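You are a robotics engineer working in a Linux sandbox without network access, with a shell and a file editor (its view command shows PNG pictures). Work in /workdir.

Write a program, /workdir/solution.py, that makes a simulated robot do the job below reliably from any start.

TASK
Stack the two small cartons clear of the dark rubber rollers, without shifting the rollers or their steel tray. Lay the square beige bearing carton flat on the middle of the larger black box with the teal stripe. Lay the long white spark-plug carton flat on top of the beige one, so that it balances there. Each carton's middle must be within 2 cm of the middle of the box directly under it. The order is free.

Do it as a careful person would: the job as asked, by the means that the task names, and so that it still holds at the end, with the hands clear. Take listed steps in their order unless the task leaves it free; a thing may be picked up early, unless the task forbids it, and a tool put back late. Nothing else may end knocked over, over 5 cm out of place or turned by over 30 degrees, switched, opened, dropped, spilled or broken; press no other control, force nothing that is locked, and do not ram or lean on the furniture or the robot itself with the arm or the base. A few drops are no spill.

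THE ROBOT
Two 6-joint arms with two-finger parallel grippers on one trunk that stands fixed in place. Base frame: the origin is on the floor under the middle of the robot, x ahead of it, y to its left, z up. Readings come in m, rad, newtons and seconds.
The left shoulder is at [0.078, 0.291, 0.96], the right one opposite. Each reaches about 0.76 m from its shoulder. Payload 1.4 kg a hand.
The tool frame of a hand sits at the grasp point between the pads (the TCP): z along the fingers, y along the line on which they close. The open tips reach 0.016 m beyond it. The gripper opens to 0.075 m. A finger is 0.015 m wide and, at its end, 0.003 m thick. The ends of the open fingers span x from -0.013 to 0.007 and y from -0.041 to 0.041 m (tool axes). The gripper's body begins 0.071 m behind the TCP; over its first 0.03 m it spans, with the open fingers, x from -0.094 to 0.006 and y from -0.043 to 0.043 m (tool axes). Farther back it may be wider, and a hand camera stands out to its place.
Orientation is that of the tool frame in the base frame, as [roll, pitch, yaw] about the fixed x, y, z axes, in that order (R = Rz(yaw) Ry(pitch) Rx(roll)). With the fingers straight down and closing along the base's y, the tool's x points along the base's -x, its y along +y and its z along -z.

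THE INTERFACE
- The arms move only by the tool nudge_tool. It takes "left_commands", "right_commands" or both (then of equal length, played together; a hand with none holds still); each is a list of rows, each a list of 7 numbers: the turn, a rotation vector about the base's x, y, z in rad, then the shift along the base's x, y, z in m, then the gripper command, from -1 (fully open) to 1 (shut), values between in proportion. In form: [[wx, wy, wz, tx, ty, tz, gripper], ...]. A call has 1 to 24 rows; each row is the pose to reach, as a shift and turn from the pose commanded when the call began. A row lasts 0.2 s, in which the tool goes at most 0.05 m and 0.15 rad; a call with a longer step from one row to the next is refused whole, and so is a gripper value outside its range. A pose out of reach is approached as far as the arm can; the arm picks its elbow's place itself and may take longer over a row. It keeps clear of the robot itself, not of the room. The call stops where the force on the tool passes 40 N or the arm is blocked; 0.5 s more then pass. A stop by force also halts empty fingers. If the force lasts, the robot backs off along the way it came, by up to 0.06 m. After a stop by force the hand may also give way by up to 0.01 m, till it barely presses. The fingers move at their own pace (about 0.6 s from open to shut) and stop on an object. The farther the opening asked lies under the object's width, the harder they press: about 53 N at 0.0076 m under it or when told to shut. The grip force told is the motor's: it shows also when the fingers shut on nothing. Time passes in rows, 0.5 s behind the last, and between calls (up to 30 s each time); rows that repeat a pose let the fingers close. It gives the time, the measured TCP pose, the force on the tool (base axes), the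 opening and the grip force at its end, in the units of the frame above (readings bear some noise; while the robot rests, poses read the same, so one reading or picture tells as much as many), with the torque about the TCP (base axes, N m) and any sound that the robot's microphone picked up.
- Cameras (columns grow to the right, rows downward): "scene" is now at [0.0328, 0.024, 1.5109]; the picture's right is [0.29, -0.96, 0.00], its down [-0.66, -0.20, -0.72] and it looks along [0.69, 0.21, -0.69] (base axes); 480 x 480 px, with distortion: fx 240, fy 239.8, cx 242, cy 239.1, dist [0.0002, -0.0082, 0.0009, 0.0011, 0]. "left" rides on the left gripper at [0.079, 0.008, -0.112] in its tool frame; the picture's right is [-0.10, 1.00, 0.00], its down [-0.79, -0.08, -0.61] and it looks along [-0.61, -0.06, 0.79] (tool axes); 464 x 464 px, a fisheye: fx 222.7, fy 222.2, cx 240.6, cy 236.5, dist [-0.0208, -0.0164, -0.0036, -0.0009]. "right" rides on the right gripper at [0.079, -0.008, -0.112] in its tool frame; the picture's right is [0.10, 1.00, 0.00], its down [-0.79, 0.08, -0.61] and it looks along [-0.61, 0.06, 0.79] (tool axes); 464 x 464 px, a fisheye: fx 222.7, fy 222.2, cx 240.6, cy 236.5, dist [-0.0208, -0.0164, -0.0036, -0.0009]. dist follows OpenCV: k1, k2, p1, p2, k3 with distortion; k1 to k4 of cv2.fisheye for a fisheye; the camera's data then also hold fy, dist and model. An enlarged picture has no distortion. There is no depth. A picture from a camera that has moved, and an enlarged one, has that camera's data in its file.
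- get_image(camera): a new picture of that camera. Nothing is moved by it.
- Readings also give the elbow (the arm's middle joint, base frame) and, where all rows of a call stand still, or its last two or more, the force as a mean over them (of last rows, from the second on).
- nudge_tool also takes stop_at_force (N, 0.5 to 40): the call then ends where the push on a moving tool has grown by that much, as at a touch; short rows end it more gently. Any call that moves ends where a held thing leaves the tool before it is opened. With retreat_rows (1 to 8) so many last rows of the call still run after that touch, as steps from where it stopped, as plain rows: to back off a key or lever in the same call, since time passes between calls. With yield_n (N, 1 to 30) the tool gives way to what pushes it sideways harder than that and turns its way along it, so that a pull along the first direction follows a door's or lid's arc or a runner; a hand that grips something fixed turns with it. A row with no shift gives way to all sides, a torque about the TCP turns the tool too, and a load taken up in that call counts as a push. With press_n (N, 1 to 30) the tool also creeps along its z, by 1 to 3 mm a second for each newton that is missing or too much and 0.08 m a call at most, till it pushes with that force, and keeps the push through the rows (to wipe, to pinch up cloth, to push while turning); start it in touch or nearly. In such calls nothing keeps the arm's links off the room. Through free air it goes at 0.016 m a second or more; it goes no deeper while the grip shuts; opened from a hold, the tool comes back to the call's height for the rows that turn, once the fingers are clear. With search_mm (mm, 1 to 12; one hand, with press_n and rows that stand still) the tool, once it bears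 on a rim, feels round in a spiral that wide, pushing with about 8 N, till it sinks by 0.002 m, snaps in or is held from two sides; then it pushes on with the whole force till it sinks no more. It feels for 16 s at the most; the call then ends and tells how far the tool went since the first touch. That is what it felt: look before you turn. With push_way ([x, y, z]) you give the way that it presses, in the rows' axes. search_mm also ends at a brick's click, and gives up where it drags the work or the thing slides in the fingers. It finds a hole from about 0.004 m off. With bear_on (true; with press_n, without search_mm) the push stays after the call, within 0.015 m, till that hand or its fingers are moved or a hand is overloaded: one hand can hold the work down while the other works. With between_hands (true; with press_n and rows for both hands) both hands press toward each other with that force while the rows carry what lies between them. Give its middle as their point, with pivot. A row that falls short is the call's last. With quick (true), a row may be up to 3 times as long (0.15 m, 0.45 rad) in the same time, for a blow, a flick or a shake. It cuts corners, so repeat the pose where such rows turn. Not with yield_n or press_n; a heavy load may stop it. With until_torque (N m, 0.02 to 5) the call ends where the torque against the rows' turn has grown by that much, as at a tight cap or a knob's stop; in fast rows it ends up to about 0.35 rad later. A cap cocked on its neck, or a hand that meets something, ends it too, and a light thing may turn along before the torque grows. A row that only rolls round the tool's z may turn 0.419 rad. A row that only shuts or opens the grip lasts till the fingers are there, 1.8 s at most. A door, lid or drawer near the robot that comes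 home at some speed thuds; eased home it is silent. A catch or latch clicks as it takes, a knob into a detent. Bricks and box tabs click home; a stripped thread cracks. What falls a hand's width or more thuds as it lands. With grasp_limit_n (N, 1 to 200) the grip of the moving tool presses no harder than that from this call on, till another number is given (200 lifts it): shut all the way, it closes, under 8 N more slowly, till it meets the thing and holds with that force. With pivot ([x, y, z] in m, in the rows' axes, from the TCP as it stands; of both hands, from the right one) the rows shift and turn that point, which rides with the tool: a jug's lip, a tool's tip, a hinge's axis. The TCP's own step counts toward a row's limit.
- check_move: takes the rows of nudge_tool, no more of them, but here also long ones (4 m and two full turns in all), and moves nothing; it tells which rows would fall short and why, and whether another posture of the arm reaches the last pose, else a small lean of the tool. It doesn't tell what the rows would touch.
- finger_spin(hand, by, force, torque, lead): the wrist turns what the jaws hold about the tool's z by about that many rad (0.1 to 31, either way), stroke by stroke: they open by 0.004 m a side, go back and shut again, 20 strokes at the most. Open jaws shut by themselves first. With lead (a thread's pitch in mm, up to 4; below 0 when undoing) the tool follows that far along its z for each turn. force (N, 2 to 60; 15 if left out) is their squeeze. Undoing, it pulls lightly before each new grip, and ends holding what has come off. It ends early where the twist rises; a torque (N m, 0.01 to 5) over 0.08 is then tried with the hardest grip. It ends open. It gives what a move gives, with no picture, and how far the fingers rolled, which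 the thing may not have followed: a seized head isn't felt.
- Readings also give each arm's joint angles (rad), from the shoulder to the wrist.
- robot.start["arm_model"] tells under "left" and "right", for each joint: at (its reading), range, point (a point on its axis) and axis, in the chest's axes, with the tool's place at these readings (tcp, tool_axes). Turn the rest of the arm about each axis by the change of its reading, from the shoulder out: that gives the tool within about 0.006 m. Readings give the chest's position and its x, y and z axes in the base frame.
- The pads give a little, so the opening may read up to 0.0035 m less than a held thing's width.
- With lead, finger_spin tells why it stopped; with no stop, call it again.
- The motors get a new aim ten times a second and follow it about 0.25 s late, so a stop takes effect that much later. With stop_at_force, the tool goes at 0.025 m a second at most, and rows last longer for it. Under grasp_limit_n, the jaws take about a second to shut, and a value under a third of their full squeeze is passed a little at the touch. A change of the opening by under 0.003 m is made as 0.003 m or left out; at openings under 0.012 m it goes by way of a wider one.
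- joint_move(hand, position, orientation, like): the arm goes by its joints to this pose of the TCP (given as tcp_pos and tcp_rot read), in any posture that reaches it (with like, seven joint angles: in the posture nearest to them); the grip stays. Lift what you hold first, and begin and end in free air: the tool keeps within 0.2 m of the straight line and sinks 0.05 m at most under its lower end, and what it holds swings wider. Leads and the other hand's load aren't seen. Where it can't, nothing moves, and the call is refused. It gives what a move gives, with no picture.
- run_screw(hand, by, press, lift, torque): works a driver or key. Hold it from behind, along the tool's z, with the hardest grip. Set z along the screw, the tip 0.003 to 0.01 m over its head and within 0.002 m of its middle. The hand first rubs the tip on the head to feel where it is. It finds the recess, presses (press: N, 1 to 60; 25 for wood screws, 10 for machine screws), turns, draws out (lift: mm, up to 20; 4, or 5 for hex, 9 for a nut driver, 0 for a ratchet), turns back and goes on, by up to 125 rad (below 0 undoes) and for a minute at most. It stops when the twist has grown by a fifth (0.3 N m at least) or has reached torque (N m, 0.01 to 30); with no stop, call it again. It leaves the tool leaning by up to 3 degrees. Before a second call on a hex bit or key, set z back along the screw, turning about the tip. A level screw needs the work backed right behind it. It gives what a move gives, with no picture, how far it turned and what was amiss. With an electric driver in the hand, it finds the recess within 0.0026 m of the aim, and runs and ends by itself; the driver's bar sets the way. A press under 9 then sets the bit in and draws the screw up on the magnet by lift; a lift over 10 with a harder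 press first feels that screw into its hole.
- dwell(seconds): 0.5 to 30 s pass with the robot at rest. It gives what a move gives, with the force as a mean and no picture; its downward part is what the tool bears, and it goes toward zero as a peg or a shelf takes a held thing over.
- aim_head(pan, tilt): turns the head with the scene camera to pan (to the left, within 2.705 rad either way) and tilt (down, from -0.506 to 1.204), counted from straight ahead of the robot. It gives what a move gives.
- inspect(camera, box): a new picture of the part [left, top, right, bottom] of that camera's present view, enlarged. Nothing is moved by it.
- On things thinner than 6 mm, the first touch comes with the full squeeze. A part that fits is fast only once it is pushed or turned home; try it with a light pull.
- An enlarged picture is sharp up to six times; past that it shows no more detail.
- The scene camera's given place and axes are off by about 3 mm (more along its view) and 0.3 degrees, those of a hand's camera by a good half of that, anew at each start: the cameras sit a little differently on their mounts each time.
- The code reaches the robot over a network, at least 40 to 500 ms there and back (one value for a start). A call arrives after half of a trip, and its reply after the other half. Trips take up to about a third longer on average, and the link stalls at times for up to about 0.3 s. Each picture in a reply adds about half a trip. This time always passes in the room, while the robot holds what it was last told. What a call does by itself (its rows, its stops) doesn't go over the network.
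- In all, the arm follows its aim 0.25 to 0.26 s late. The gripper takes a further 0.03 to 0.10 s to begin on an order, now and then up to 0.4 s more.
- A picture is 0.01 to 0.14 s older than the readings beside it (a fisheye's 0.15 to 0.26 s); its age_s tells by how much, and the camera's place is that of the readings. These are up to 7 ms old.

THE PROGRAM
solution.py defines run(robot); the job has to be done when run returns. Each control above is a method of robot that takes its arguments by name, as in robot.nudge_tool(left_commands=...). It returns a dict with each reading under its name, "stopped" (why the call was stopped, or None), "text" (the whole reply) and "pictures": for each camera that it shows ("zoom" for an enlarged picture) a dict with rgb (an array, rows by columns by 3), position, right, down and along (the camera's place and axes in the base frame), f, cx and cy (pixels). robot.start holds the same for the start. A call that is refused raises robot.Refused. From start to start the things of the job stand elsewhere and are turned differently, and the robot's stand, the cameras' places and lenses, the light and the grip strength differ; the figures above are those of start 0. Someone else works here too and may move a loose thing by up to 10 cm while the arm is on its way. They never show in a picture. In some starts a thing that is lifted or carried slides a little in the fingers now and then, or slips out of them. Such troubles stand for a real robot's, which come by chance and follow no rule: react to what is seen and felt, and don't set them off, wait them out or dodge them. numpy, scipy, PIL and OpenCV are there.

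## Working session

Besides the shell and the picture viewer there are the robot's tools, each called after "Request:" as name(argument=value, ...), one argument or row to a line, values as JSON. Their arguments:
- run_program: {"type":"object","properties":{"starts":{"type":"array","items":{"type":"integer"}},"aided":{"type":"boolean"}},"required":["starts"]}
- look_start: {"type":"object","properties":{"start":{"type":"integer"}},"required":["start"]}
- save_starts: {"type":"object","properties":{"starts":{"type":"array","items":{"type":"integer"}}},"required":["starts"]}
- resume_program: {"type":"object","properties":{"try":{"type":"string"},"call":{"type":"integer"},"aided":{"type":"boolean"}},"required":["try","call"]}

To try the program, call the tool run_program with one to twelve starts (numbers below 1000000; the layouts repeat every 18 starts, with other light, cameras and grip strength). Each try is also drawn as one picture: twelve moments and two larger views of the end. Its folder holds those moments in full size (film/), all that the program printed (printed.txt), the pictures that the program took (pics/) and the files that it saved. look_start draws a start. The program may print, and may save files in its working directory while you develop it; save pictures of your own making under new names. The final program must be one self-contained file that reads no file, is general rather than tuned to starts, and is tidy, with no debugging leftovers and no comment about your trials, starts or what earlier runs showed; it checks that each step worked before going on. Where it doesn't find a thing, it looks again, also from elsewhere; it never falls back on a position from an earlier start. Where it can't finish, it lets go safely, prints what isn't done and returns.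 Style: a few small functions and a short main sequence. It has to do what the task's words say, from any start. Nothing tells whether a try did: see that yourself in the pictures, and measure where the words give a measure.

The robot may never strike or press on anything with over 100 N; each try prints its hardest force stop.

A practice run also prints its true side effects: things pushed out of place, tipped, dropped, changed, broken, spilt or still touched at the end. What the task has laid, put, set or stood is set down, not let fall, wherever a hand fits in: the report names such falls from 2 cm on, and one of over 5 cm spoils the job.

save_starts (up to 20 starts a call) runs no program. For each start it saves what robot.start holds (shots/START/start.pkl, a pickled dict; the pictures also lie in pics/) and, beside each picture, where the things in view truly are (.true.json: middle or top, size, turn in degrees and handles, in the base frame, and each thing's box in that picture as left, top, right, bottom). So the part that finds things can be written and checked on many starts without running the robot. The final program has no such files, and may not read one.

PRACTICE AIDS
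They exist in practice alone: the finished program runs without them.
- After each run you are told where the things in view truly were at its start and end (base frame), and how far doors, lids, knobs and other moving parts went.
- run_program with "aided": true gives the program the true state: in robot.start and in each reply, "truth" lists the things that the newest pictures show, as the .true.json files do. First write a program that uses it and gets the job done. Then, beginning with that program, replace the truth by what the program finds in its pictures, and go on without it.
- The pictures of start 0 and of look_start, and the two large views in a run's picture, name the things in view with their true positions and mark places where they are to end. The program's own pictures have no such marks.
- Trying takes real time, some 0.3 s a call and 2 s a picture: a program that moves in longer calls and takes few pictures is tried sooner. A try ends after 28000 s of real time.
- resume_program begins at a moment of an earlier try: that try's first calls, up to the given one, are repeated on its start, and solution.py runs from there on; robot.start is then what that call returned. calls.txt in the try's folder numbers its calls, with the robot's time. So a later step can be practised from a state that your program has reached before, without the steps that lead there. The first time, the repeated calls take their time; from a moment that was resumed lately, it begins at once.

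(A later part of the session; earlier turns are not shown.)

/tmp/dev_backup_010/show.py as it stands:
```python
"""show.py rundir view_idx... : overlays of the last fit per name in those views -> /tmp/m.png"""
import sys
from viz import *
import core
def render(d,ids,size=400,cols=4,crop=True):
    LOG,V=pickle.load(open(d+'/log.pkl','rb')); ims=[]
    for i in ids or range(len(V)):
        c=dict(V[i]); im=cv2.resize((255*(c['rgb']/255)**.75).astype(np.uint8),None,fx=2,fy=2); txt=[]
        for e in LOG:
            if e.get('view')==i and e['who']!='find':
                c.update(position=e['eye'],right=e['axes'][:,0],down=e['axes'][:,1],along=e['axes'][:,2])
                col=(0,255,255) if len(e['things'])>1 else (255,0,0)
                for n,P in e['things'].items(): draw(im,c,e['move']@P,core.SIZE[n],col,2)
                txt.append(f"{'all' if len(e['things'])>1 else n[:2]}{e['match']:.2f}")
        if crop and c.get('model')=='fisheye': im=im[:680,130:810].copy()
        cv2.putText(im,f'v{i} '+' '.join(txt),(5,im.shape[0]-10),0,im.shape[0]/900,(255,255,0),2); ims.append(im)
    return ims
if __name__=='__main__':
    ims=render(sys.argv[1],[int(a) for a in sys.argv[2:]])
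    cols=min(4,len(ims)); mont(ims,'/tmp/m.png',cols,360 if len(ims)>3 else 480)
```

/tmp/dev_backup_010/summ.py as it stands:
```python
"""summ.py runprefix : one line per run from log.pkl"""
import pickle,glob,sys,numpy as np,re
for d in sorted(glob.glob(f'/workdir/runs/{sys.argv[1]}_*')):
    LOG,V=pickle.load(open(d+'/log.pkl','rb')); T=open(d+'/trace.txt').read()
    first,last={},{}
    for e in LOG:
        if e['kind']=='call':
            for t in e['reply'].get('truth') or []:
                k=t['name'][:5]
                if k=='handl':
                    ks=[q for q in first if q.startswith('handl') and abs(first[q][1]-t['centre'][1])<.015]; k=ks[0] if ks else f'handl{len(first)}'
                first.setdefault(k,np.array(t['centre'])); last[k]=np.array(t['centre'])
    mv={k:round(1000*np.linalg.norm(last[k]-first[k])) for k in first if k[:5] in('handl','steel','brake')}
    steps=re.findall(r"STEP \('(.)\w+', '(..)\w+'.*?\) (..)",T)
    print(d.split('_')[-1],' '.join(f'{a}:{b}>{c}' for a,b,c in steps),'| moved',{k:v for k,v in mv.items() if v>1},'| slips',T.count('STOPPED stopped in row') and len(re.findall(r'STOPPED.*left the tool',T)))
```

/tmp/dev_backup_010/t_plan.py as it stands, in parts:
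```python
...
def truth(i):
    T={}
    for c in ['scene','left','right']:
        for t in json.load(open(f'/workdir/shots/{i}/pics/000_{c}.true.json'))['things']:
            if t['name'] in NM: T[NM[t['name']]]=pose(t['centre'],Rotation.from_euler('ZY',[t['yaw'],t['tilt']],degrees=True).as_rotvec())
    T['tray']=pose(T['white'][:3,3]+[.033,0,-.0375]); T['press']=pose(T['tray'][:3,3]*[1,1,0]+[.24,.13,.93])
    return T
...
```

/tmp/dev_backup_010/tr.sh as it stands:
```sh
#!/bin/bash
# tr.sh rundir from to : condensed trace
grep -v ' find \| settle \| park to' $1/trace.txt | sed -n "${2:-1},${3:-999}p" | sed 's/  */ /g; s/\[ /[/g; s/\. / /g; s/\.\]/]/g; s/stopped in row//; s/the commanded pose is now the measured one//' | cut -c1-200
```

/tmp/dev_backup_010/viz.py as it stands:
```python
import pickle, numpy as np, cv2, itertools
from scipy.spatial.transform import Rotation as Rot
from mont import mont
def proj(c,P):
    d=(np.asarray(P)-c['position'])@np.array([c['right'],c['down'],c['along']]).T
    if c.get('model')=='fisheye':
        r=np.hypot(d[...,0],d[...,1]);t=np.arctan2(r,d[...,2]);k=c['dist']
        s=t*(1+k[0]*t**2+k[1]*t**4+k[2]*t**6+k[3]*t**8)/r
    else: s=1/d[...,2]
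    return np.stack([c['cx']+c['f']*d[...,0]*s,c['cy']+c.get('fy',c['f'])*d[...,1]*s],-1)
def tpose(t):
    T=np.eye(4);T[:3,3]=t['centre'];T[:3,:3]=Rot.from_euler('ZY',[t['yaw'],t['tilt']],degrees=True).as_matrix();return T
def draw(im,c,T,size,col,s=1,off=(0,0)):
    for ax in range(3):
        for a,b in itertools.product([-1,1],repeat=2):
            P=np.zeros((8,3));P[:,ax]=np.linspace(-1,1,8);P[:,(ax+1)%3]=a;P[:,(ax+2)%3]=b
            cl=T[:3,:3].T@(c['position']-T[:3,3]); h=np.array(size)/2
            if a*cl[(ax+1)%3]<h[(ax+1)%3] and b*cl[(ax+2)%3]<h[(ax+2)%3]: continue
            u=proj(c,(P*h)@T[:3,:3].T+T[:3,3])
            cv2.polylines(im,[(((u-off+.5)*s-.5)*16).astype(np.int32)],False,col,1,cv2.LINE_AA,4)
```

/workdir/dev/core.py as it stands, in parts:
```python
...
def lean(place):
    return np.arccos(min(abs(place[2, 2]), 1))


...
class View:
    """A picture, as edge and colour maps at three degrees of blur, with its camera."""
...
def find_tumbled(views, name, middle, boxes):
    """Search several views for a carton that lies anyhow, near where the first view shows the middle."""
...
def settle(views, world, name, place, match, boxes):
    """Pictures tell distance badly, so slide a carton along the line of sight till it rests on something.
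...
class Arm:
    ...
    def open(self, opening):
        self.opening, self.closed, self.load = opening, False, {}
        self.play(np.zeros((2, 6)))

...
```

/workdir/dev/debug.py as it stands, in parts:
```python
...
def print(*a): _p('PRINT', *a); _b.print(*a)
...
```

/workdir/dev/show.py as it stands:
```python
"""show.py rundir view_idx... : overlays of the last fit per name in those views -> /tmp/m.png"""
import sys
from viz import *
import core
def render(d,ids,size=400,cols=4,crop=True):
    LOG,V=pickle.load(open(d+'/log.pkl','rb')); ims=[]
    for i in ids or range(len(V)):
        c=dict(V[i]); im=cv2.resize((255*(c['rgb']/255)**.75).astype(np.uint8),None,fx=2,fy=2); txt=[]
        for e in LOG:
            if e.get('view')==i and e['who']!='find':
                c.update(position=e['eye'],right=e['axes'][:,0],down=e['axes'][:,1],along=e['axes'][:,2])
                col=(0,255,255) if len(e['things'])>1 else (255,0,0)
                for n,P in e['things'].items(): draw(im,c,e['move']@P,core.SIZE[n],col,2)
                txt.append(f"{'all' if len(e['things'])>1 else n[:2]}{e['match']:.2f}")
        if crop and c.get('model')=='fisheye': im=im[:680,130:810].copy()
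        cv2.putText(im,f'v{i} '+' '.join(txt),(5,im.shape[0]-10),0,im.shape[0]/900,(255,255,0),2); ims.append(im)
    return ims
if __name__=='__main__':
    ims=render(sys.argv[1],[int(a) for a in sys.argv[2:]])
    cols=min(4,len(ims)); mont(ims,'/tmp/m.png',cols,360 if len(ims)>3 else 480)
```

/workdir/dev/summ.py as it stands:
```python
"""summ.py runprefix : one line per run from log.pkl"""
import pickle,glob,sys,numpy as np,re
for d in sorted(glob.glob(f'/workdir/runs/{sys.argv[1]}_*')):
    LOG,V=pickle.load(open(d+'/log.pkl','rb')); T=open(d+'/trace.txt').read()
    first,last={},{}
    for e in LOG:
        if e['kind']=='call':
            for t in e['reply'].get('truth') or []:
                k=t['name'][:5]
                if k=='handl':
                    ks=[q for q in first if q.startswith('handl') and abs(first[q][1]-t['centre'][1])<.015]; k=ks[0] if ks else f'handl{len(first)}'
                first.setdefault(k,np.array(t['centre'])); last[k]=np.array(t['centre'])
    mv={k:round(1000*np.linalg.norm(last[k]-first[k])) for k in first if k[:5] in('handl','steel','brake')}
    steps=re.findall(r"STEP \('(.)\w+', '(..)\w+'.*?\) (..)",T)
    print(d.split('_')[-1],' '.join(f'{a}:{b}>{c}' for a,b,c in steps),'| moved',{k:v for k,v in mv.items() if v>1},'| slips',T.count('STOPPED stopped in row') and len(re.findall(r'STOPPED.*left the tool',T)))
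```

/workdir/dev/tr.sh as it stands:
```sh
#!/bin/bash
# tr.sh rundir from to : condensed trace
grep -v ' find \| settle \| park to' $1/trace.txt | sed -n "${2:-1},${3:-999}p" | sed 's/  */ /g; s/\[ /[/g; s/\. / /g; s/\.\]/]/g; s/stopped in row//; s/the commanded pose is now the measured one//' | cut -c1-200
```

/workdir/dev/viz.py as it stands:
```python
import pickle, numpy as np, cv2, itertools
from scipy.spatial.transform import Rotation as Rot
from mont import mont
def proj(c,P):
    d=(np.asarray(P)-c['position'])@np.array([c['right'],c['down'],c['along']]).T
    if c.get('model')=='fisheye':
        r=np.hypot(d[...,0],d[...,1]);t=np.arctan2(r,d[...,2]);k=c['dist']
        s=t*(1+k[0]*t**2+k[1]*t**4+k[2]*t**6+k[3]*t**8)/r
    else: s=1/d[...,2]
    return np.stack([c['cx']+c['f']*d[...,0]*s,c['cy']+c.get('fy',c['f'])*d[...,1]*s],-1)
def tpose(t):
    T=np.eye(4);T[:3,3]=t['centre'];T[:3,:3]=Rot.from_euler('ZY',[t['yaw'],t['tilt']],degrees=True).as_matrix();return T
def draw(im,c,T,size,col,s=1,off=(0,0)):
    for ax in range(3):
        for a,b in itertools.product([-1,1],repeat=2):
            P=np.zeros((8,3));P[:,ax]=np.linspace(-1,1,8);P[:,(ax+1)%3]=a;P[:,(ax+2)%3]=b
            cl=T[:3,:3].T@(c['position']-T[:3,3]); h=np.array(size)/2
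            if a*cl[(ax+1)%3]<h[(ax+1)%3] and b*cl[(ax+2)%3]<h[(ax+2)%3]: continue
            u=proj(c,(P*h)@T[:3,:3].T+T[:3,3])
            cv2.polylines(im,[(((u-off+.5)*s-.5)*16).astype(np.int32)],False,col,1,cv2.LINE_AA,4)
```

Request:
run_program(
  starts=[0,9,1,3,13,15],
  aided=true,
)

```text
start 0: the program ran to its end; ended at 611 s after 351 calls; force stops 0; side effects: none; picture: runs/020_start0/film.png
truly, at the start (base frame, m): bearing box middle [0.643, -0.022, 0.842], turned 0.0 degrees; brake shoe box middle [0.585, 0.178, 0.82], turned -124.0 degrees; spark plug box middle [0.537, -0.04, 0.85], turned 0.0 degrees; blast air valve middle [0.338, 0.43, 0.935], turned to -0.0 degrees (shut 0.0, open 90.0); handlebar grip middle [0.57, -0.003, 0.819], turned 0.0 degrees; handlebar grip middle [0.57, -0.04, 0.819], turned 0.0 degrees; steel parts tray middle [0.57, -0.04, 0.812], turned 0.0 degrees; handlebar grip middle [0.57, -0.077, 0.819], turned 0.0 degrees; filter press door middle [0.724, 0.087, 0.934], turned to 0.0 degrees (shut 0.0, open 110.0)
truly, at the end (base frame, m): bearing box middle [0.584, 0.179, 0.85], turned 67.0 degrees; brake shoe box middle [0.585, 0.178, 0.82], turned -124.0 degrees; spark plug box middle [0.582, 0.181, 0.874], turned -10.0 degrees
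truly, parts that move: blast air valve turns from 0 (shut) to 90 (open) degrees: -0 at the start, -0 to -0 on the way, -0 at the end; filter press door turns from 0 (shut) to 110 (open) degrees: 0 at the start, 0 to 0 on the way, 0 at the end; filter press key slides from 0 (shut) to 4 (open) mm: -0 at the start, -0 to -0 on the way, -0 at the end; filter press ram slides from 0 (shut) to 155 (open) mm: 0 at the start, 0 to 0 on the way, 0 at the end; waste oil bucket handle turns from 93 (shut) to -93 (open) degrees: 93 at the start, 93 to 93 on the way, 93 at the end
Looking again: the beige carton is no longer in the hand.
Looking again: the beige carton is not where it was.
Looking again: the beige carton is not where it was.
Looking again: the beige carton is not where it was.
Looking again: no hand can get at the beige carton.
Both cartons are stacked on the black box.

start 9: the program ran to its end; ended at 938 s after 460 calls; force stops 0; side effects: bearing box was dropped, not set down; picture: runs/020_start9/film.png
truly, at the start (base frame, m): bearing box middle [0.643, -0.072, 0.842], turned 0.0 degrees; brake shoe box middle [0.636, 0.122, 0.82], turned -171.0 degrees; spark plug box middle [0.537, -0.09, 0.85], turned 0.0 degrees; blast air valve middle [0.338, 0.38, 0.935], turned to -0.0 degrees (shut 0.0, open 90.0); handlebar grip middle [0.57, -0.127, 0.819], turned 0.0 degrees; handlebar grip middle [0.57, -0.09, 0.819], turned 0.0 degrees; steel parts tray middle [0.57, -0.09, 0.812], turned 0.0 degrees; handlebar grip middle [0.57, -0.053, 0.819], turned 0.0 degrees; filter press door middle [0.724, 0.037, 0.934], turned to 0.0 degrees (shut 0.0, open 110.0)
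truly, at the end (base frame, m): bearing box middle [0.637, 0.011, 0.81], turned 21.0 degrees; brake shoe box middle [0.632, 0.128, 0.82], turned -176.0 degrees; spark plug box middle [0.537, -0.09, 0.85], turned 0.0 degrees; handlebar grip middle [0.57, -0.127, 0.819], turned 0.0 degrees
truly, parts that move: blast air valve turns from 0 (shut) to 90 (open) degrees: -0 at the start, -0 to -0 on the way, -0 at the end; filter press door turns from 0 (shut) to 110 (open) degrees: 0 at the start, 0 to 0 on the way, 0 at the end; filter press key slides from 0 (shut) to 4 (open) mm: -0 at the start, -0 to -0 on the way, -0 at the end; filter press ram slides from 0 (shut) to 155 (open) mm: 0 at the start, 0 to 0 on the way, 0 at the end; waste oil bucket handle turns from 93 (shut) to -93 (open) degrees: 93 at the start, 93 to 93 on the way, 93 at the end
Looking again: the beige carton is no longer in the hand.
Looking again: no hand can get at the beige carton.
Looking again: the left arm has no room for the beige carton.
Looking again: the left arm has no room for the beige carton.
Looking again: no hand can get at the beige carton.
Looking again: the left arm has no room for the beige carton.
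Looking again: no hand can get at the beige carton.
Looking again: the left hand has met something.
Looking again: no hand can get at the beige carton.
Looking again: the left arm has no room for the beige carton.
Looking again: no hand can get at the beige carton.
Looking again: no hand can get at the beige carton.
Not done: the beige carton does not lie on the middle of the black box.
Not done: the white carton does not lie on the middle of the beige box.

start 1: the program ran to its end; ended at 332 s after 168 calls; force stops 0; side effects: none; picture: runs/020_start1/film.png
truly, at the start (base frame, m): bearing box middle [0.643, 0.028, 0.842], turned 0.0 degrees; brake shoe box middle [0.616, 0.183, 0.82], turned -116.0 degrees; spark plug box middle [0.537, 0.01, 0.85], turned 0.0 degrees; blast air valve middle [0.338, 0.48, 0.935], turned to -0.0 degrees (shut 0.0, open 90.0); handlebar grip middle [0.57, -0.027, 0.819], turned 0.0 degrees; handlebar grip middle [0.57, 0.01, 0.819], turned 0.0 degrees; steel parts tray middle [0.57, 0.01, 0.812], turned 0.0 degrees; handlebar grip middle [0.57, 0.047, 0.819], turned 0.0 degrees
truly, at the end (base frame, m): bearing box middle [0.617, 0.182, 0.85], turned -11.0 degrees; brake shoe box middle [0.616, 0.183, 0.82], turned -116.0 degrees; spark plug box middle [0.613, 0.186, 0.874], turned -9.0 degrees; blast air valve middle [0.338, 0.48, 0.935], turned to -0.0 degrees (shut 0.0, open 90.0)
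truly, parts that move: blast air valve turns from 0 (shut) to 90 (open) degrees: -0 at the start, -0 to -0 on the way, -0 at the end; filter press door turns from 0 (shut) to 110 (open) degrees: 0 at the start, 0 to 0 on the way, 0 at the end; filter press key slides from 0 (shut) to 4 (open) mm: -0 at the start, -0 to -0 on the way, -0 at the end; filter press ram slides from 0 (shut) to 155 (open) mm: 0 at the start, 0 to 0 on the way, 0 at the end; waste oil bucket handle turns from 93 (shut) to -93 (open) degrees: 93 at the start, 93 to 93 on the way, 93 at the end
Looking again: the beige carton is no longer in the hand.
Both cartons are stacked on the black box.

start 3: the program ran to its end; ended at 788 s after 419 calls; force stops 0; side effects: none; picture: runs/020_start3/film.png
truly, at the start (base frame, m): bearing box middle [0.693, -0.072, 0.842], turned 0.0 degrees; brake shoe box middle [0.583, 0.162, 0.82], turned 91.0 degrees; spark plug box middle [0.587, -0.09, 0.85], turned 0.0 degrees; blast air valve middle [0.388, 0.38, 0.935], turned to -0.0 degrees (shut 0.0, open 90.0); handlebar grip middle [0.62, -0.127, 0.819], turned 0.0 degrees; handlebar grip middle [0.62, -0.09, 0.819], turned 0.0 degrees; steel parts tray middle [0.62, -0.09, 0.812], turned 0.0 degrees; handlebar grip middle [0.62, -0.053, 0.819], turned 0.0 degrees
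truly, at the end (base frame, m): bearing box middle [0.581, 0.162, 0.85], turned -60.0 degrees; brake shoe box middle [0.583, 0.162, 0.82], turned 91.0 degrees; spark plug box middle [0.58, 0.159, 0.874], turned 47.0 degrees; blast air valve middle [0.388, 0.38, 0.935], turned to -0.0 degrees (shut 0.0, open 90.0)
truly, parts that move: blast air valve turns from 0 (shut) to 90 (open) degrees: -0 at the start, -0 to -0 on the way, -0 at the end; filter press door turns from 0 (shut) to 110 (open) degrees: 0 at the start, 0 to 0 on the way, 0 at the end; filter press key slides from 0 (shut) to 4 (open) mm: -0 at the start, -0 to -0 on the way, -0 at the end; filter press ram slides from 0 (shut) to 155 (open) mm: 0 at the start, 0 to 0 on the way, 0 at the end; waste oil bucket handle turns from 93 (shut) to -93 (open) degrees: 93 at the start, 93 to 93 on the way, 93 at the end
Looking again: the beige carton is no longer in the hand.
Looking again: the right arm was stopped in row 8 (right hand): the held thing left the tool; the commanded pose is now the measured one.
Looking again: the right arm was stopped in row 8 (right hand): the held thing left the tool; the commanded pose is now the measured one.
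Looking again: no hand can get at the beige carton.
Looking again: no hand can get at the white carton.
Both cartons are stacked on the black box.

start 13: the program ran to its end; ended at 694 s after 387 calls; force stops 0; side effects: none; picture: runs/020_start13/film.png
truly, at the start (base frame, m): bearing box middle [0.643, -0.022, 0.842], turned 0.0 degrees; brake shoe box middle [0.652, 0.136, 0.82], turned 98.0 degrees; spark plug box middle [0.537, -0.04, 0.85], turned 0.0 degrees; blast air valve middle [0.338, 0.43, 0.935], turned to -0.0 degrees (shut 0.0, open 90.0); handlebar grip middle [0.57, -0.077, 0.819], turned 0.0 degrees; handlebar grip middle [0.57, -0.04, 0.819], turned 0.0 degrees; steel parts tray middle [0.57, -0.04, 0.812], turned 0.0 degrees; handlebar grip middle [0.57, -0.003, 0.819], turned 0.0 degrees; filter press door middle [0.724, 0.087, 0.934], turned to 0.0 degrees (shut 0.0, open 110.0)
truly, at the end (base frame, m): bearing box middle [0.65, 0.137, 0.85], turned 79.0 degrees; brake shoe box middle [0.652, 0.137, 0.82], turned 98.0 degrees; spark plug box middle [0.648, 0.138, 0.874], turned -10.0 degrees
truly, parts that move: blast air valve turns from 0 (shut) to 90 (open) degrees: -0 at the start, -0 to -0 on the way, -0 at the end; filter press door turns from 0 (shut) to 110 (open) degrees: 0 at the start, 0 to 0 on the way, 0 at the end; filter press key slides from 0 (shut) to 4 (open) mm: -0 at the start, -0 to -0 on the way, -0 at the end; filter press ram slides from 0 (shut) to 155 (open) mm: 0 at the start, 0 to 0 on the way, 0 at the end; waste oil bucket handle turns from 93 (shut) to -93 (open) degrees: 93 at the start, 93 to 93 on the way, 93 at the end
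Looking again: the beige carton is no longer in the hand.
Looking again: no hand can get at the beige carton.
Looking again: the beige carton is not where it was.
Looking again: no hand can get at the beige carton.
Looking again: the beige carton is not where it was.
Both cartons are stacked on the black box.

start 15: the program ran to its end; ended at 280 s after 182 calls; force stops 0; side effects: none; picture: runs/020_start15/film.png
truly, at the start (base frame, m): bearing box middle [0.643, -0.072, 0.842], turned 0.0 degrees; brake shoe box middle [0.557, 0.135, 0.82], turned 51.0 degrees; spark plug box middle [0.537, -0.09, 0.85], turned 0.0 degrees; blast air valve middle [0.338, 0.38, 0.935], turned to -0.0 degrees (shut 0.0, open 90.0); handlebar grip middle [0.57, -0.127, 0.819], turned 0.0 degrees; handlebar grip middle [0.57, -0.09, 0.819], turned 0.0 degrees; handlebar grip middle [0.57, -0.053, 0.819], turned 0.0 degrees; steel parts tray middle [0.57, -0.09, 0.812], turned 0.0 degrees; filter press door middle [0.724, 0.037, 0.934], turned to 0.0 degrees (shut 0.0, open 110.0)
truly, at the end (base frame, m): bearing box middle [0.543, 0.138, 0.85], turned 72.0 degrees; brake shoe box middle [0.557, 0.135, 0.82], turned 51.0 degrees; spark plug box middle [0.541, 0.138, 0.874], turned 40.0 degrees; handlebar grip middle [0.57, -0.127, 0.819], turned 0.0 degrees
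truly, parts that move: blast air valve turns from 0 (shut) to 90 (open) degrees: -0 at the start, -0 to -0 on the way, -0 at the end; filter press door turns from 0 (shut) to 110 (open) degrees: 0 at the start, 0 to 0 on the way, 0 at the end; filter press key slides from 0 (shut) to 4 (open) mm: -0 at the start, -0 to -0 on the way, -0 at the end; filter press ram slides from 0 (shut) to 155 (open) mm: 0 at the start, 0 to 0 on the way, 0 at the end; waste oil bucket handle turns from 93 (shut) to -93 (open) degrees: 93 at the start, 93 to 93 on the way, 93 at the end
Looking again: the beige carton is no longer in the hand.
Both cartons are stacked on the black box.
```

```bash
cd /workdir/dev; python3 summ.py 020; for s in 0 13; do echo == $s; ./tr.sh ../runs/020_start$s | grep 'WORLD\|STEP\|PRINT\|sight\|TUMBLED\|INJ' | cut -c1-175 | sed -n 6,44p; done
```

```text
start0 l:be>bl l:be>bl l:be>bl l:be>bl l:be>bl l:wh>be | moved {} | slips 0
start1 l:be>bl l:be>bl l:wh>be | moved {} | slips 0
start13 l:be>bl l:be>ta l:be>bl l:be>bl l:be>bl l:wh>be | moved {} | slips 0
start15 r:be>bl l:be>bl r:wh>be | moved {'handl6': 2} | slips 0
start3 r:wh>ta r:be>bl r:be>bl r:be>bl r:be>bl r:wh>be | moved {} | slips 2
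start9 r:be>bl l:be>bl l:be>bl l:be>bl l:be>bl l:be>bl | moved {'brake': 7, 'handl7': 2} | slips 0
== 0
 INJECTED DROP row 3
PRINT Looking again: the beige carton is no longer in the hand.
 TUMBLED v[8, 9, 10] beige 0.60 [620 59.3 810.1] [-94.6 0.2 0.7]
 TUMBLED v[8, 11, 12] white 0.70 [538.1 -39.2 852.4] [-0.3 0.9 -1 ]
WORLD black [586.5 177.5 820 ] tray [575.1 -38 812.5] beige [620.2 59.2 810 ] [-95 0 0] white [539.4 -39.3 850.6] [-0 1 -1]
STEP ('left', 'beige', array([586.5, 177.5, 840 ])) black cost 5.3 open 72 rel [10 0 15] left err [-3.1 -4.3 -10.7] [1 -4 -0.7] right err [-3.2 11.8 -3 ] [-0.3 -4.5 5.7]
 v13 sight beige 0.60 d [0.2 -0.1 -0.4] [-0.3 0.1 -0.5]
 v14 sight beige 0.60 d [-0.9 -10.3 -3.7] [-0.3 -0.1 -0.7]
PRINT Looking again: the beige carton is not where it was.
 TUMBLED v[16, 17, 18] beige 0.59 [619.2 60 811.3] [-94 2.2 0.6]
 TUMBLED v[16, 19, 20] white 0.71 [538.6 -39.7 851.2] [-0.2 1.3 -1.5]
WORLD black [586.6 177.6 820 ] tray [574.7 -38 812.5] beige [620.4 59.6 810 ] [-95 0 0] white [539.5 -39.8 850 ] [-0 0 0]
STEP ('left', 'beige', array([586.6, 177.6, 840 ])) black cost 5.3 open 72 rel [10 0 15] left err [-2.4 -4.6 -9.2] [1 -4.1 -0.7] right err [-2.3 10.2 -3.8] [-0.3 -4.6 5.5]
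 v21 sight beige 0.61 d [-0.5 0.3 -0.5] [-0.2 -0.1 -0.4]
 v22 sight beige 0.58 d [-1.4 -10.9 -2.8] [-0.2 -0.2 -0.7]
PRINT Looking again: the beige carton is not where it was.
 TUMBLED v[24, 25, 26] beige 0.60 [620.3 59.6 809.8] [-94.7 1 0.7]
 TUMBLED v[24, 27, 28] white 0.73 [538.7 -39.7 851.7] [179.8 -0.9 0.9]
WORLD black [586.5 177.5 820 ] tray [575.1 -38 812.5] beige [620.2 59.4 810 ] [-95 0 0] white [539.7 -39.7 850.5] [180 -1 1]
STEP ('left', 'beige', array([586.5, 177.5, 840 ])) black cost 5.4 open 72 rel [10 0 15] left err [-2.9 -5.1 -9.7] [1 -4.1 -0.8] right err [-2.8 10.5 -3.3] [-0.3 -4.6 5.5]
 v29 sight beige 0.61 d [-0.3 0.2 -0.4] [-0.1 0.1 0.3]
 v30 sight beige 0.59 d [-1 -10.8 -2 ] [-0.1 -0.2 -0.5]
PRINT Looking again: the beige carton is not where it was.
 TUMBLED v[32, 33, 34] beige 0.64 [641 70.5 787.1] [176.8 41.5 -77.8]
 TUMBLED v[32, 35, 36] white 0.73 [538.7 -39.5 851.7] [-0.3 1.1 -1.4]
WORLD black [586.7 177.6 820 ] tray [574.8 -37.9 812.5] beige [638.5 70.2 790 ] [177 41 -78] white [539.5 -39.6 850.7] [-0 1 -1]
PRINT Looking again: no hand can get at the beige carton.
 TUMBLED v[38, 39, 40] beige 0.63 [642 69.2 785.6] [179.7 42.3 -79.9]
 TUMBLED v[38, 41, 42] white 0.67 [538 -39.1 852.2] [-0.7 1.5 -1.2]
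WORLD black [586.7 177.7 820 ] tray [574.8 -37.3 812.5] beige [619.8 59.4 810 ] [176 0 0] white [540.6 -39.6 850 ] [-0 0 0]
STEP ('left', 'beige', array([586.7, 177.7, 840 ])) black cost 4.9 open 72 rel [90 0 15] left err [-2.6 -4 -9.6] [1.1 -4.1 -0.7] right err [-2.6 12.3 -2.9] [-0.2 -4.6 5.8]
 v43 sight beige 0.60 d [-0.5 -0.8 -1.8] [-0.2 0.1 -1.6]
 v44 sight beige 0.61 d [0.8 -0.6 2.4] [-0.1 0 -0.1]
 v45 sight beige 0.60 d [-0.3 -1.4 0.2] [-0 -0.1 -0.6]
 v49 sight black 0.70 d [-0.9 -0.1 -0.8] [0.1 0.3 0.5]
 v50 sight black 0.72 d [-0.6 -0.2 -0.6] [-0 0.1 0.6]
 TUMBLED v[52, 53, 54] white 0.71 [539.6 -40.4 850.3] [179.9 -1.2 1.3]
WORLD black [586.7 177.6 820 ] tray [574.4 -40.1 812.5] beige [585.7 179 850 ] [-111 0 0] white [539.8 -40.5 850 ] [180 0 0]
STEP ('left', 'white', array([585.7, 179 , 860 ])) beige cost 0.3 open 56 rel [180 0 0] left err [-2.7 -5.9 -10.2] [0.9 -4.1 -0.7] right err [-1.3 8.1 -2.4] [-0.5 -4.8 5.4]
== 13
 INJECTED DROP row 4
PRINT Looking again: the beige carton is no longer in the hand.
 TUMBLED v[7, 8, 9] beige 0.57 [638 36.7 828.1] [94.9 51.1 -2.1]
 TUMBLED v[7, 10, 11] white 0.71 [531.4 -41.9 851.2] [179.2 -0.7 1 ]
WORLD black [649.7 134.5 820 ] tray [567.4 -40.6 812.5] beige [637.8 36.7 828.3] [95 51 -2] white [532.5 -42 850 ] [180 0 0]
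STEP ('left', 'beige', array([489.3, 113.4, 800 ])) table cost 5.8 open 72 rel [180 0 15] left err [5.3 -2.3 -4.9] [0.1 -1.2 3.5] right err [6.7 7.5 -9.8] [1.5 -1.9 2.7]
 v12 sight beige 0.43 d [-4 -2.9 -4.5] [-0.1 -0 2.7]
 v13 sight beige 0.46 d [-0.3 3.1 3.8] [-0.1 0 -0.4]
 v14 sight beige 0.45 d [-1.1 0.6 2.9] [-0.2 0 2.7]
 TUMBLED v[21, 22, 23] beige 0.58 [496.8 118.6 797.8] [158.9 -38 -37.5]
 TUMBLED v[21, 24, 25] white 0.65 [529.1 -43.3 851.8] [-0.6 1.3 -0.8]
WORLD black [649.7 134.9 820 ] tray [565.7 -42.6 812.5] beige [497.4 118.7 796.9] [159 -38 -38] white [531.1 -43.2 850 ] [-1 0 0]
PRINT Looking again: no hand can get at the beige carton.
 TUMBLED v[27, 28, 29] beige 0.57 [486.2 116.7 799 ] [-145.4 4.2 -55.8]
 TUMBLED v[27, 30, 31] white 0.66 [528.9 -43.1 852.5] [-0.5 1.5 -1.1]
WORLD black [649.7 135 820 ] tray [565.7 -42.4 812.5] beige [486.1 116.7 799.1] [-145 4 -56] white [530 -43.2 851.1] [-0 2 -1]
STEP ('left', 'beige', array([649.7, 135 , 840 ])) black cost 2.5 open 69 rel [90 0 0] left err [5.2 -6.2 -6.4] [-0.4 -0.6 3 ] right err [7.1 6.5 -7.5] [1.4 -2 2.7]
 v32 sight beige 0.68 d [-0.4 -0.2 -1 ] [-0.1 0.1 0.6]
 v33 sight beige 0.08 d [-0.6 0.9 1.8] [-0 0 -0.6]
PRINT Looking again: the beige carton is not where it was.
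 TUMBLED v[35, 36, 37] beige 0.60 [555 97.3 795.1] [-137.6 29.8 -58.9]
 TUMBLED v[35, 38, 39] white 0.69 [526.6 -41.8 854.3] [179.5 -1.6 1.3]
WORLD black [649.6 135.2 820 ] tray [567.3 -40.3 812.5] beige [555 97.3 795.2] [-138 30 -59] white [529.1 -42 851 ] [179 -2 1]
PRINT Looking again: no hand can get at the beige carton.
 TUMBLED v[41, 42, 43] beige 0.58 [554 91.4 799.6] [-50.1 6.7 26.8]
 TUMBLED v[41, 44, 45] white 0.69 [527.3 -42.7 853.8] [-0.7 2 -1.3]
WORLD black [649.8 134.9 820 ] tray [565.7 -41.8 812.5] beige [554 91.4 799.5] [-50 7 27] white [529.2 -42.8 851.3] [-1 2 -1]
STEP ('left', 'beige', array([649.8, 134.9, 840 ])) black cost 5.9 open 72 rel [80 0 -15] left err [5.6 -5.9 -6.7] [-0.3 -0.7 3.1] right err [5.9 8.1 -8 ] [1.6 -1.7 2.6]
 v46 sight beige 0.63 d [-13 -4.9 -10.7] [-0.1 -0.1 3.4]
PRINT Looking again: the beige carton is not where it was.
 TUMBLED v[48, 49, 50] beige 0.59 [547.7 88.1 808.8] [-57.7 -2.1 3.3]
 TUMBLED v[48, 51, 52] white 0.69 [529.6 -42.9 851.8] [-0.8 1.3 -1.1]
WORLD black [649.8 134.9 820 ] tray [565.7 -42.4 812.5] beige [545 87.6 812.5] [-58 -2 3] white [530.3 -43 850.9] [-1 1 -1]
STEP ('left', 'beige', array([649.8, 134.9, 840 ])) black cost 0.2 open 75 rel [-0 0 -0] left err [5.8 -5.3 -5.5] [-0.3 -0.9 3.2] right err [7.1 6 -8.8] [1.4 -2 2.6]
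 v53 sight beige 0.64 d [-2.6 -1.3 -3.3] [0.3 -0.3 2.1]
 v54 sight beige 0.60 d [-1.3 2.1 2.8] [0.2 -0.3 -0.5]
 v55 sight beige 0.60 d [-0.3 0.4 0.3] [0.1 -0.2 -0.5]
 v59 sight black 0.69 d [1.2 0.4 0.7] [0.1 -0.3 -1 ]
 v60 sight black 0.67 d [0.3 0.7 0 ] [0.2 -0.1 -1.2]
```

```bash
cd /workdir/dev && ./tr.sh ../runs/020_start15 | awk '/^STEP/{c++} c==2' | grep -v 'locate all' | cut -c1-160 | sed 's/brake \[557 135 820\] 51\/0 spark.*//' | head -52; python3 t_confirm.py 020 | tail -22
```

```text
STEP ('left', 'beige', array([554.3, 134 , 840 ])) black cost 1.6 open 75 rel [-90 0 0] left err [5.8 -2.4 -2.7] [-0.1 -1.4 0.9] right err [8.6 -4.3 5.7] [3.2 3
 129s #74 l pick to [330 130 1000] hd -14 tl 29 x1 off [-4.9 1.1 -3.4] 1.4 lag -4 w 74.9 F [-2.3 3.2 -1.8]
 131s #75 l pick to [537.7 75.7 960 ] hd -47 tl 34 x1 off [2.2 -4 3.9] 1.4 lag 1 w 74.9 F [-8.7 2.7 -3.2]
 truth beari [610 27 810] 44/180 
 v15 sight beige 0.65 d [-5.5 -1.6 -6.2] [0 -0.7 0.7]
 135s #78 l approach to [582.5 50.3 914.7] hd -46 tl 36 x1 off [-0.5 0.2 1.7] 0.4 lag 2 w 74.9 F [-5.1 2.6 0.3]
 137s #79 l approach to [588.6 44.3 890.2] hd -46 tl 36 x1 off [1.2 1.9 3.3] 0.4 lag 6 w 74.9 F [-1.8 1.1 0.4]
 138s #80 l approach to [591.5 41.4 878.7] hd -46 tl 36 x1 off [0.8 0.3 1.1] 0.4 lag 7 w 74.9 F [-7.8 4.4 -0.2]
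 139s #81 l approach to [593.2 39.8 871.9] hd -46 tl 36 x1 off [0.5 1.5 -0.5] 0.4 lag 6 w 74.9 F [-3.4 2 1.4]
 truth beari [610 27 810] 44/180 
 v16 sight beige 0.70 d [-1 3.8 2.3] [0.2 -0.7 0.2]
 141s #84 l approach to [598.3 34.7 851.5] hd -46 tl 36 x1 off [-2.2 -1 -3.4] 0.6 lag 3 w 74.9 F [-7.3 4.2 -1 ]
 142s #85 l approach to [600.7 32.4 841.9] hd -46 tl 36 x1 off [1.1 -0.8 -0.2] 0.2 lag 3 w 74.9 F [-6 3.3 0.1]
 truth beari [610 27 810] 44/180 
 v17 sight beige 0.73 d [0.9 0 1.5] [-0 -1.1 -0.1]
 146s #88 l approach to [606.2 26.9 824.5] hd -47 tl 36 x1 off [0.3 1.8 0.9] 0.1 lag 4 w 74.9 F [-4.7 3.9 0.2]
 148s #89 l approach to [607.4 25.6 817.2] hd -47 tl 36 x1 off [0.3 1.1 -0.7] 0.0 lag 3 w 74.9 F [-4.3 2.7 0.7]
 shut 0.055 14.9
 153s #91 l carry to [595.4 39.3 893.4] hd -46 tl 37 x1 off [-6.4 -0.5 -22.8] 2.6 lag -21 w 55.0 F [0.9 -1.4 -2.9]
 truth beari [588 37 864] 44/177 
 v18 check_hold beige 0.59 d [7.1 -0.3 -2.1] [-0.6 0 -0.5]
 157s #94 l carry to [574.2 73.9 886.1] hd -37 tl 36 x1 off [1.4 -1.1 7.5] 0.9 lag -13 w 55.0 F [12.8 -5.4 0.4]
 truth beari [577 73 886] 52/179 
 v19 check_hold beige 0.62 d [-1.1 0.1 0.2] [-0.9 0 -0.6]
 160s #97 l carry to [554.7 107.3 903.8] hd -29 tl 34 x1 off [-0.1 -1.9 2 ] 0.5 lag -11 w 55.0 F [10.5 -3.9 0.6]
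 truth beari [555 106 897] 61/178 
 v20 check_hold beige 0.65 d [-0.4 -0.2 -0.1] [-0.2 0 0.4]
 163s #100 l carry to [538.9 139.7 906 ] hd -20 tl 33 x1 off [1.6 -0.6 1.1] 0.3 lag -11 w 55.0 F [5.7 -2 -0.8]
 truth beari [541 140 900] 70/176 
 v21 check_hold beige 0.65 d [-0.2 0.5 0.4] [0 -0 0.1]
 v21 sight black 0.71 d [-1.1 -0.1 -0.9] [-0.1 -0.3 0.6]
 166s #103 l lay to [541.9 137.6 889.9] hd -19 tl 33 x1 off [1.5 4.1 13.6] 1.4 lag 3 w 55.0 F [0.3 0.9 0.3]
 168s #104 l lay to [542.7 137.4 887.3] hd -19 tl 33 x1 off [-2.3 1.2 -4.2] 0.7 lag -1 w 55.0 F [-1.7 1.2 -0.5]
 168s #105 l lay to [545.5 136.7 879.2] hd -19 tl 33 x1 off [-2 0.6 -1.4] 0.6 lag -3 w 55.0 F [-4.4 2.2 -1.1]
 truth beari [546 140 870] 72/176 
 v22 check_hold beige 0.65 d [0.3 -0.3 -0.3] [-0.6 -0 -0.4]
 v22 sight black 0.68 d [-0.3 -0.1 -0.4] [0.1 -0.4 0.1]
 171s #108 l lay to [545 136.9 869.3] hd -19 tl 33 x1 off [3.7 -2.6 3.8] 1.1 lag 1 w 55.0 F [1.4 0.3 0.4]
 172s #109 l lay to [545.2 136.9 868.5] hd -19 tl 33 x1 off [3.3 -1.2 3.3] 0.9 lag 5 w 55.0 F [-1 0.3 0.7]
 173s #110 l lay to [545.2 136.9 868.5] hd -19 tl 33 x1 off [-2 0.9 -3 ] 0.8 lag 2 w 55.0 F [-1.6 1.4 0.1]
 STOPPED  4 (left hand): the force on the tool changed by as much as was asked; the commanded pose now lies on the row's line, as far along as the tool got
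 sink [-1.3 0.5 -4 ] F [-1.6 1.4 0.1] [-1.9 0.8 -1.1]
 178s #113 l lay to [525 141.4 911.7] hd -19 tl 32 x1 off [-0.7 2 -9.4] 0.8 lag -9 w 74.9 F [0.1 0.7 -2 ]
 truth beari [543 138 850] 72/180 
 stack False beige 0.00 white 0.21 loose 0.82
 192s #120 l hand_views to [330 130 1000] hd -14 tl 29 x1 off [-4 2.7 -1.7] 1.1 lag -2 w 74.9 F [-2.8 2.5 -1.5]
 194s #121 l hand_views to [439.5 -29.8 960 ] hd -14 tl 28 x1 off [3.5 -1.5 4.7] 1.0 lag 3 w 74.9 F [-5.3 5.7 -1.4]
 truth beari [543 138 850] 72/180 
 204s #127 r hand_views to [330 -170 1000] hd 14 tl 29 x1 off [-3.2 -1.8 -2.8] 0.8 lag -3 w 74.9 F [-2.7 -0.4 -1.2]
 205s #128 r hand_views to [463.2 -130.4 960 ] hd 14 tl 28 x1 off [1.1 3.7 4.2] 1.1 lag 1 w 74.9 F [-5.7 -2.6 -1.1]
 truth beari [543 138 850] 72/180 
 TUMBLED v[24, 25, 26] white 0.65 [531.9 -90.9 851.5] [-0.6 0.7 -3.4]
True beige 24 median match 0.65
    0.43 7 0.44 [-4.2 -3.  -4.6] 020_start13:12
    0.63 17 0.63 [-13.2  -4.8 -10.8] 020_start13:46
    0.65 8 0.65 [-5.4 -1.6 -6.2] 020_start15:15
True white 6 median match 0.785
False beige 44 median match 0.615
    0.6 11 0.6 [ -0.9 -10.3  -3.7] 020_start0:14
    0.58 11 0.58 [ -1.1 -10.9  -2.6] 020_start0:22
    0.59 11 0.59 [ -1.1 -10.7  -1.7] 020_start0:30
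    0.46 5 0.49 [-1.1  3.8  5.4] 020_start13:13
    0.45 3 0.45 [-1.1  0.6  2.9] 020_start13:14
    0.08 2 0.08 [-0.7  1.   1.8] 020_start13:33
    0.66 5 0.69 [-4.3  3.4 -0.9] 020_start3:42
False white 12 median match 0.675
    0.47 2 0.47 [-1.4  0.7 -0.2] 020_start3:88
False black 10 median match 0.685
```

```bash
cd /workdir/dev && rm -f /tmp/m.png; python3 show.py ../runs/020_start15 17 18 22
```

```text
(no output)
```

View /tmp/m.png

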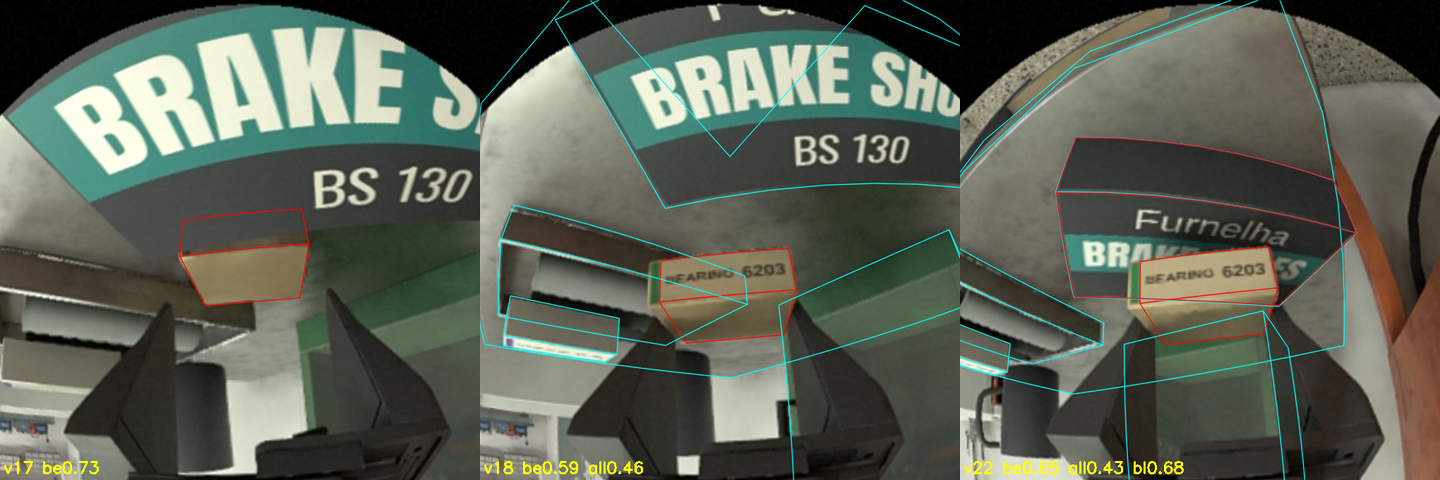

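```bash
cd /workdir/dev && cat > t_tumble.py <<'EOF'
"""re-run find_tumbled + settle on logged examine cases, against the truth"""
import pickle,glob,sys,os
from multiprocessing import Pool
from core import *
import core
np.set_printoptions(precision=0,suppress=True,linewidth=200)
KEY={'beari':'beige','spark':'white','brake':'black'}
def cases(d):
    LOG,V=pickle.load(open(d+'/log.pkl','rb')); truth={}; out=[]; pend=[]
    for e in LOG:
        if e['kind']=='call':
            for t in e['reply'].get('truth') or []:
                if t['name'][:5] in KEY: truth[KEY[t['name'][:5]]]=t
        if e['kind']=='tumbled' and 'black' in truth and e['name'] in truth: pend.append((e,dict(truth)))
        if e['kind']=='world':
            for p,tr in pend:
                t=tr[p['name']]; key=(p['name'],tuple(np.round(t['centre'],2)))
                if sum(o['key']==key for o in out)<(4 if p['name']=='beige' else 1):
                    out.append(dict(key=key,d=d.split('/')[-1],e=p,truth=tr,world=e['world'],cams=[V[i] for i,_,_ in p['views']]))
            pend=[]
    return out
def one(c):
    core.RNG=np.random.default_rng(1); e=c['e']; name=e['name']; views=[]
    for cam,(i,eye,axes) in zip(c['cams'],e['views']):
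        v=View(cam); v.eye,v.axes=eye,axes; views.append(v)
    w=c['world']; t=c['truth'][name]; off=w['black'][:3,3]-c['truth']['black']['centre']
    P=TEST(views,w,name,e['middle'],e['boxes'])
    tilt=np.degrees(lean(P)); tt=t['tilt']%180; tt=min(tt,180-tt)
    if name=='white': tt=min(tt,90-tt)
    return c['d'],e['views'][0][0],name,(P[:3,3]-off-t['centre'])*1000,round(tilt),round(tt),round(norm(w[name][:3,3]-off-t['centre'])*1000)
def TEST(views,w,name,middle,boxes):
    import inspect
    if 'world' in inspect.signature(find_tumbled).parameters: place,match=find_tumbled(views,w,name,middle)
    else: place,match=find_tumbled(views,name,middle,boxes)
    return settle(views,w,name,place,match,boxes)
if __name__=='__main__':
    if not os.path.exists('/tmp/tumble.pkl'):
        pickle.dump(sum([cases(d) for p in ('012','013','018','019','020') for d in sorted(glob.glob(f'/workdir/runs/{p}_*'))],[]),open('/tmp/tumble.pkl','wb'))
    C=pickle.load(open('/tmp/tumble.pkl','rb')); R=Pool(2).map(one,C)
    bad=[r for r in R if norm(r[3])>7 or abs(r[4]-r[5])>8]
    print(len(R),'cases',len(bad),'bad; median',np.median([norm(r[3]) for r in R]).round(1))
    for r in bad: print('  ',*r)
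EOF
export OMP_NUM_THREADS=1 OPENBLAS_NUM_THREADS=1; time python3 t_tumble.py
```

```text
79 cases 17 bad; median 2.1
   013_start9 49 beige [  9.  19. -23.] 81 0 34
   013_start9 55 beige [  7.  18. -23.] 82 0 17
   013_start9 61 beige [  9.  18. -20.] 80 0 30
   013_start9 67 beige [  8.  19. -23.] 82 0 20
   018_start600006 7 beige [ -2.  12. -15.] 77 0 2
   018_start600006 19 beige [  5.  10. -19.] 74 0 2
   018_start600006 25 beige [ 19.  11. -24.] 81 0 28
   020_start13 21 beige [  7.   7. -17.] 58 0 15
   020_start13 27 beige [ -4.  10. -10.] 72 0 12
   020_start13 35 beige [ 10.  15. -25.] 74 0 18
   020_start13 41 beige [  2.   8. -12.] 63 0 12
   020_start3 55 beige [  8.   3. -22.] 53 38 33
   020_start3 65 beige [  8.   3. -22.] 56 38 1
   020_start9 8 beige [  6.   8. -12.] 65 0 19
   020_start9 14 beige [  8.   9. -15.] 66 0 1
   020_start9 21 beige [  4.   9. -12.] 68 0 1
   020_start9 28 beige [  6.   8. -12.] 64 0 11
real	5m9.953s
user	10m0.938s
sys	0m6.133s
```

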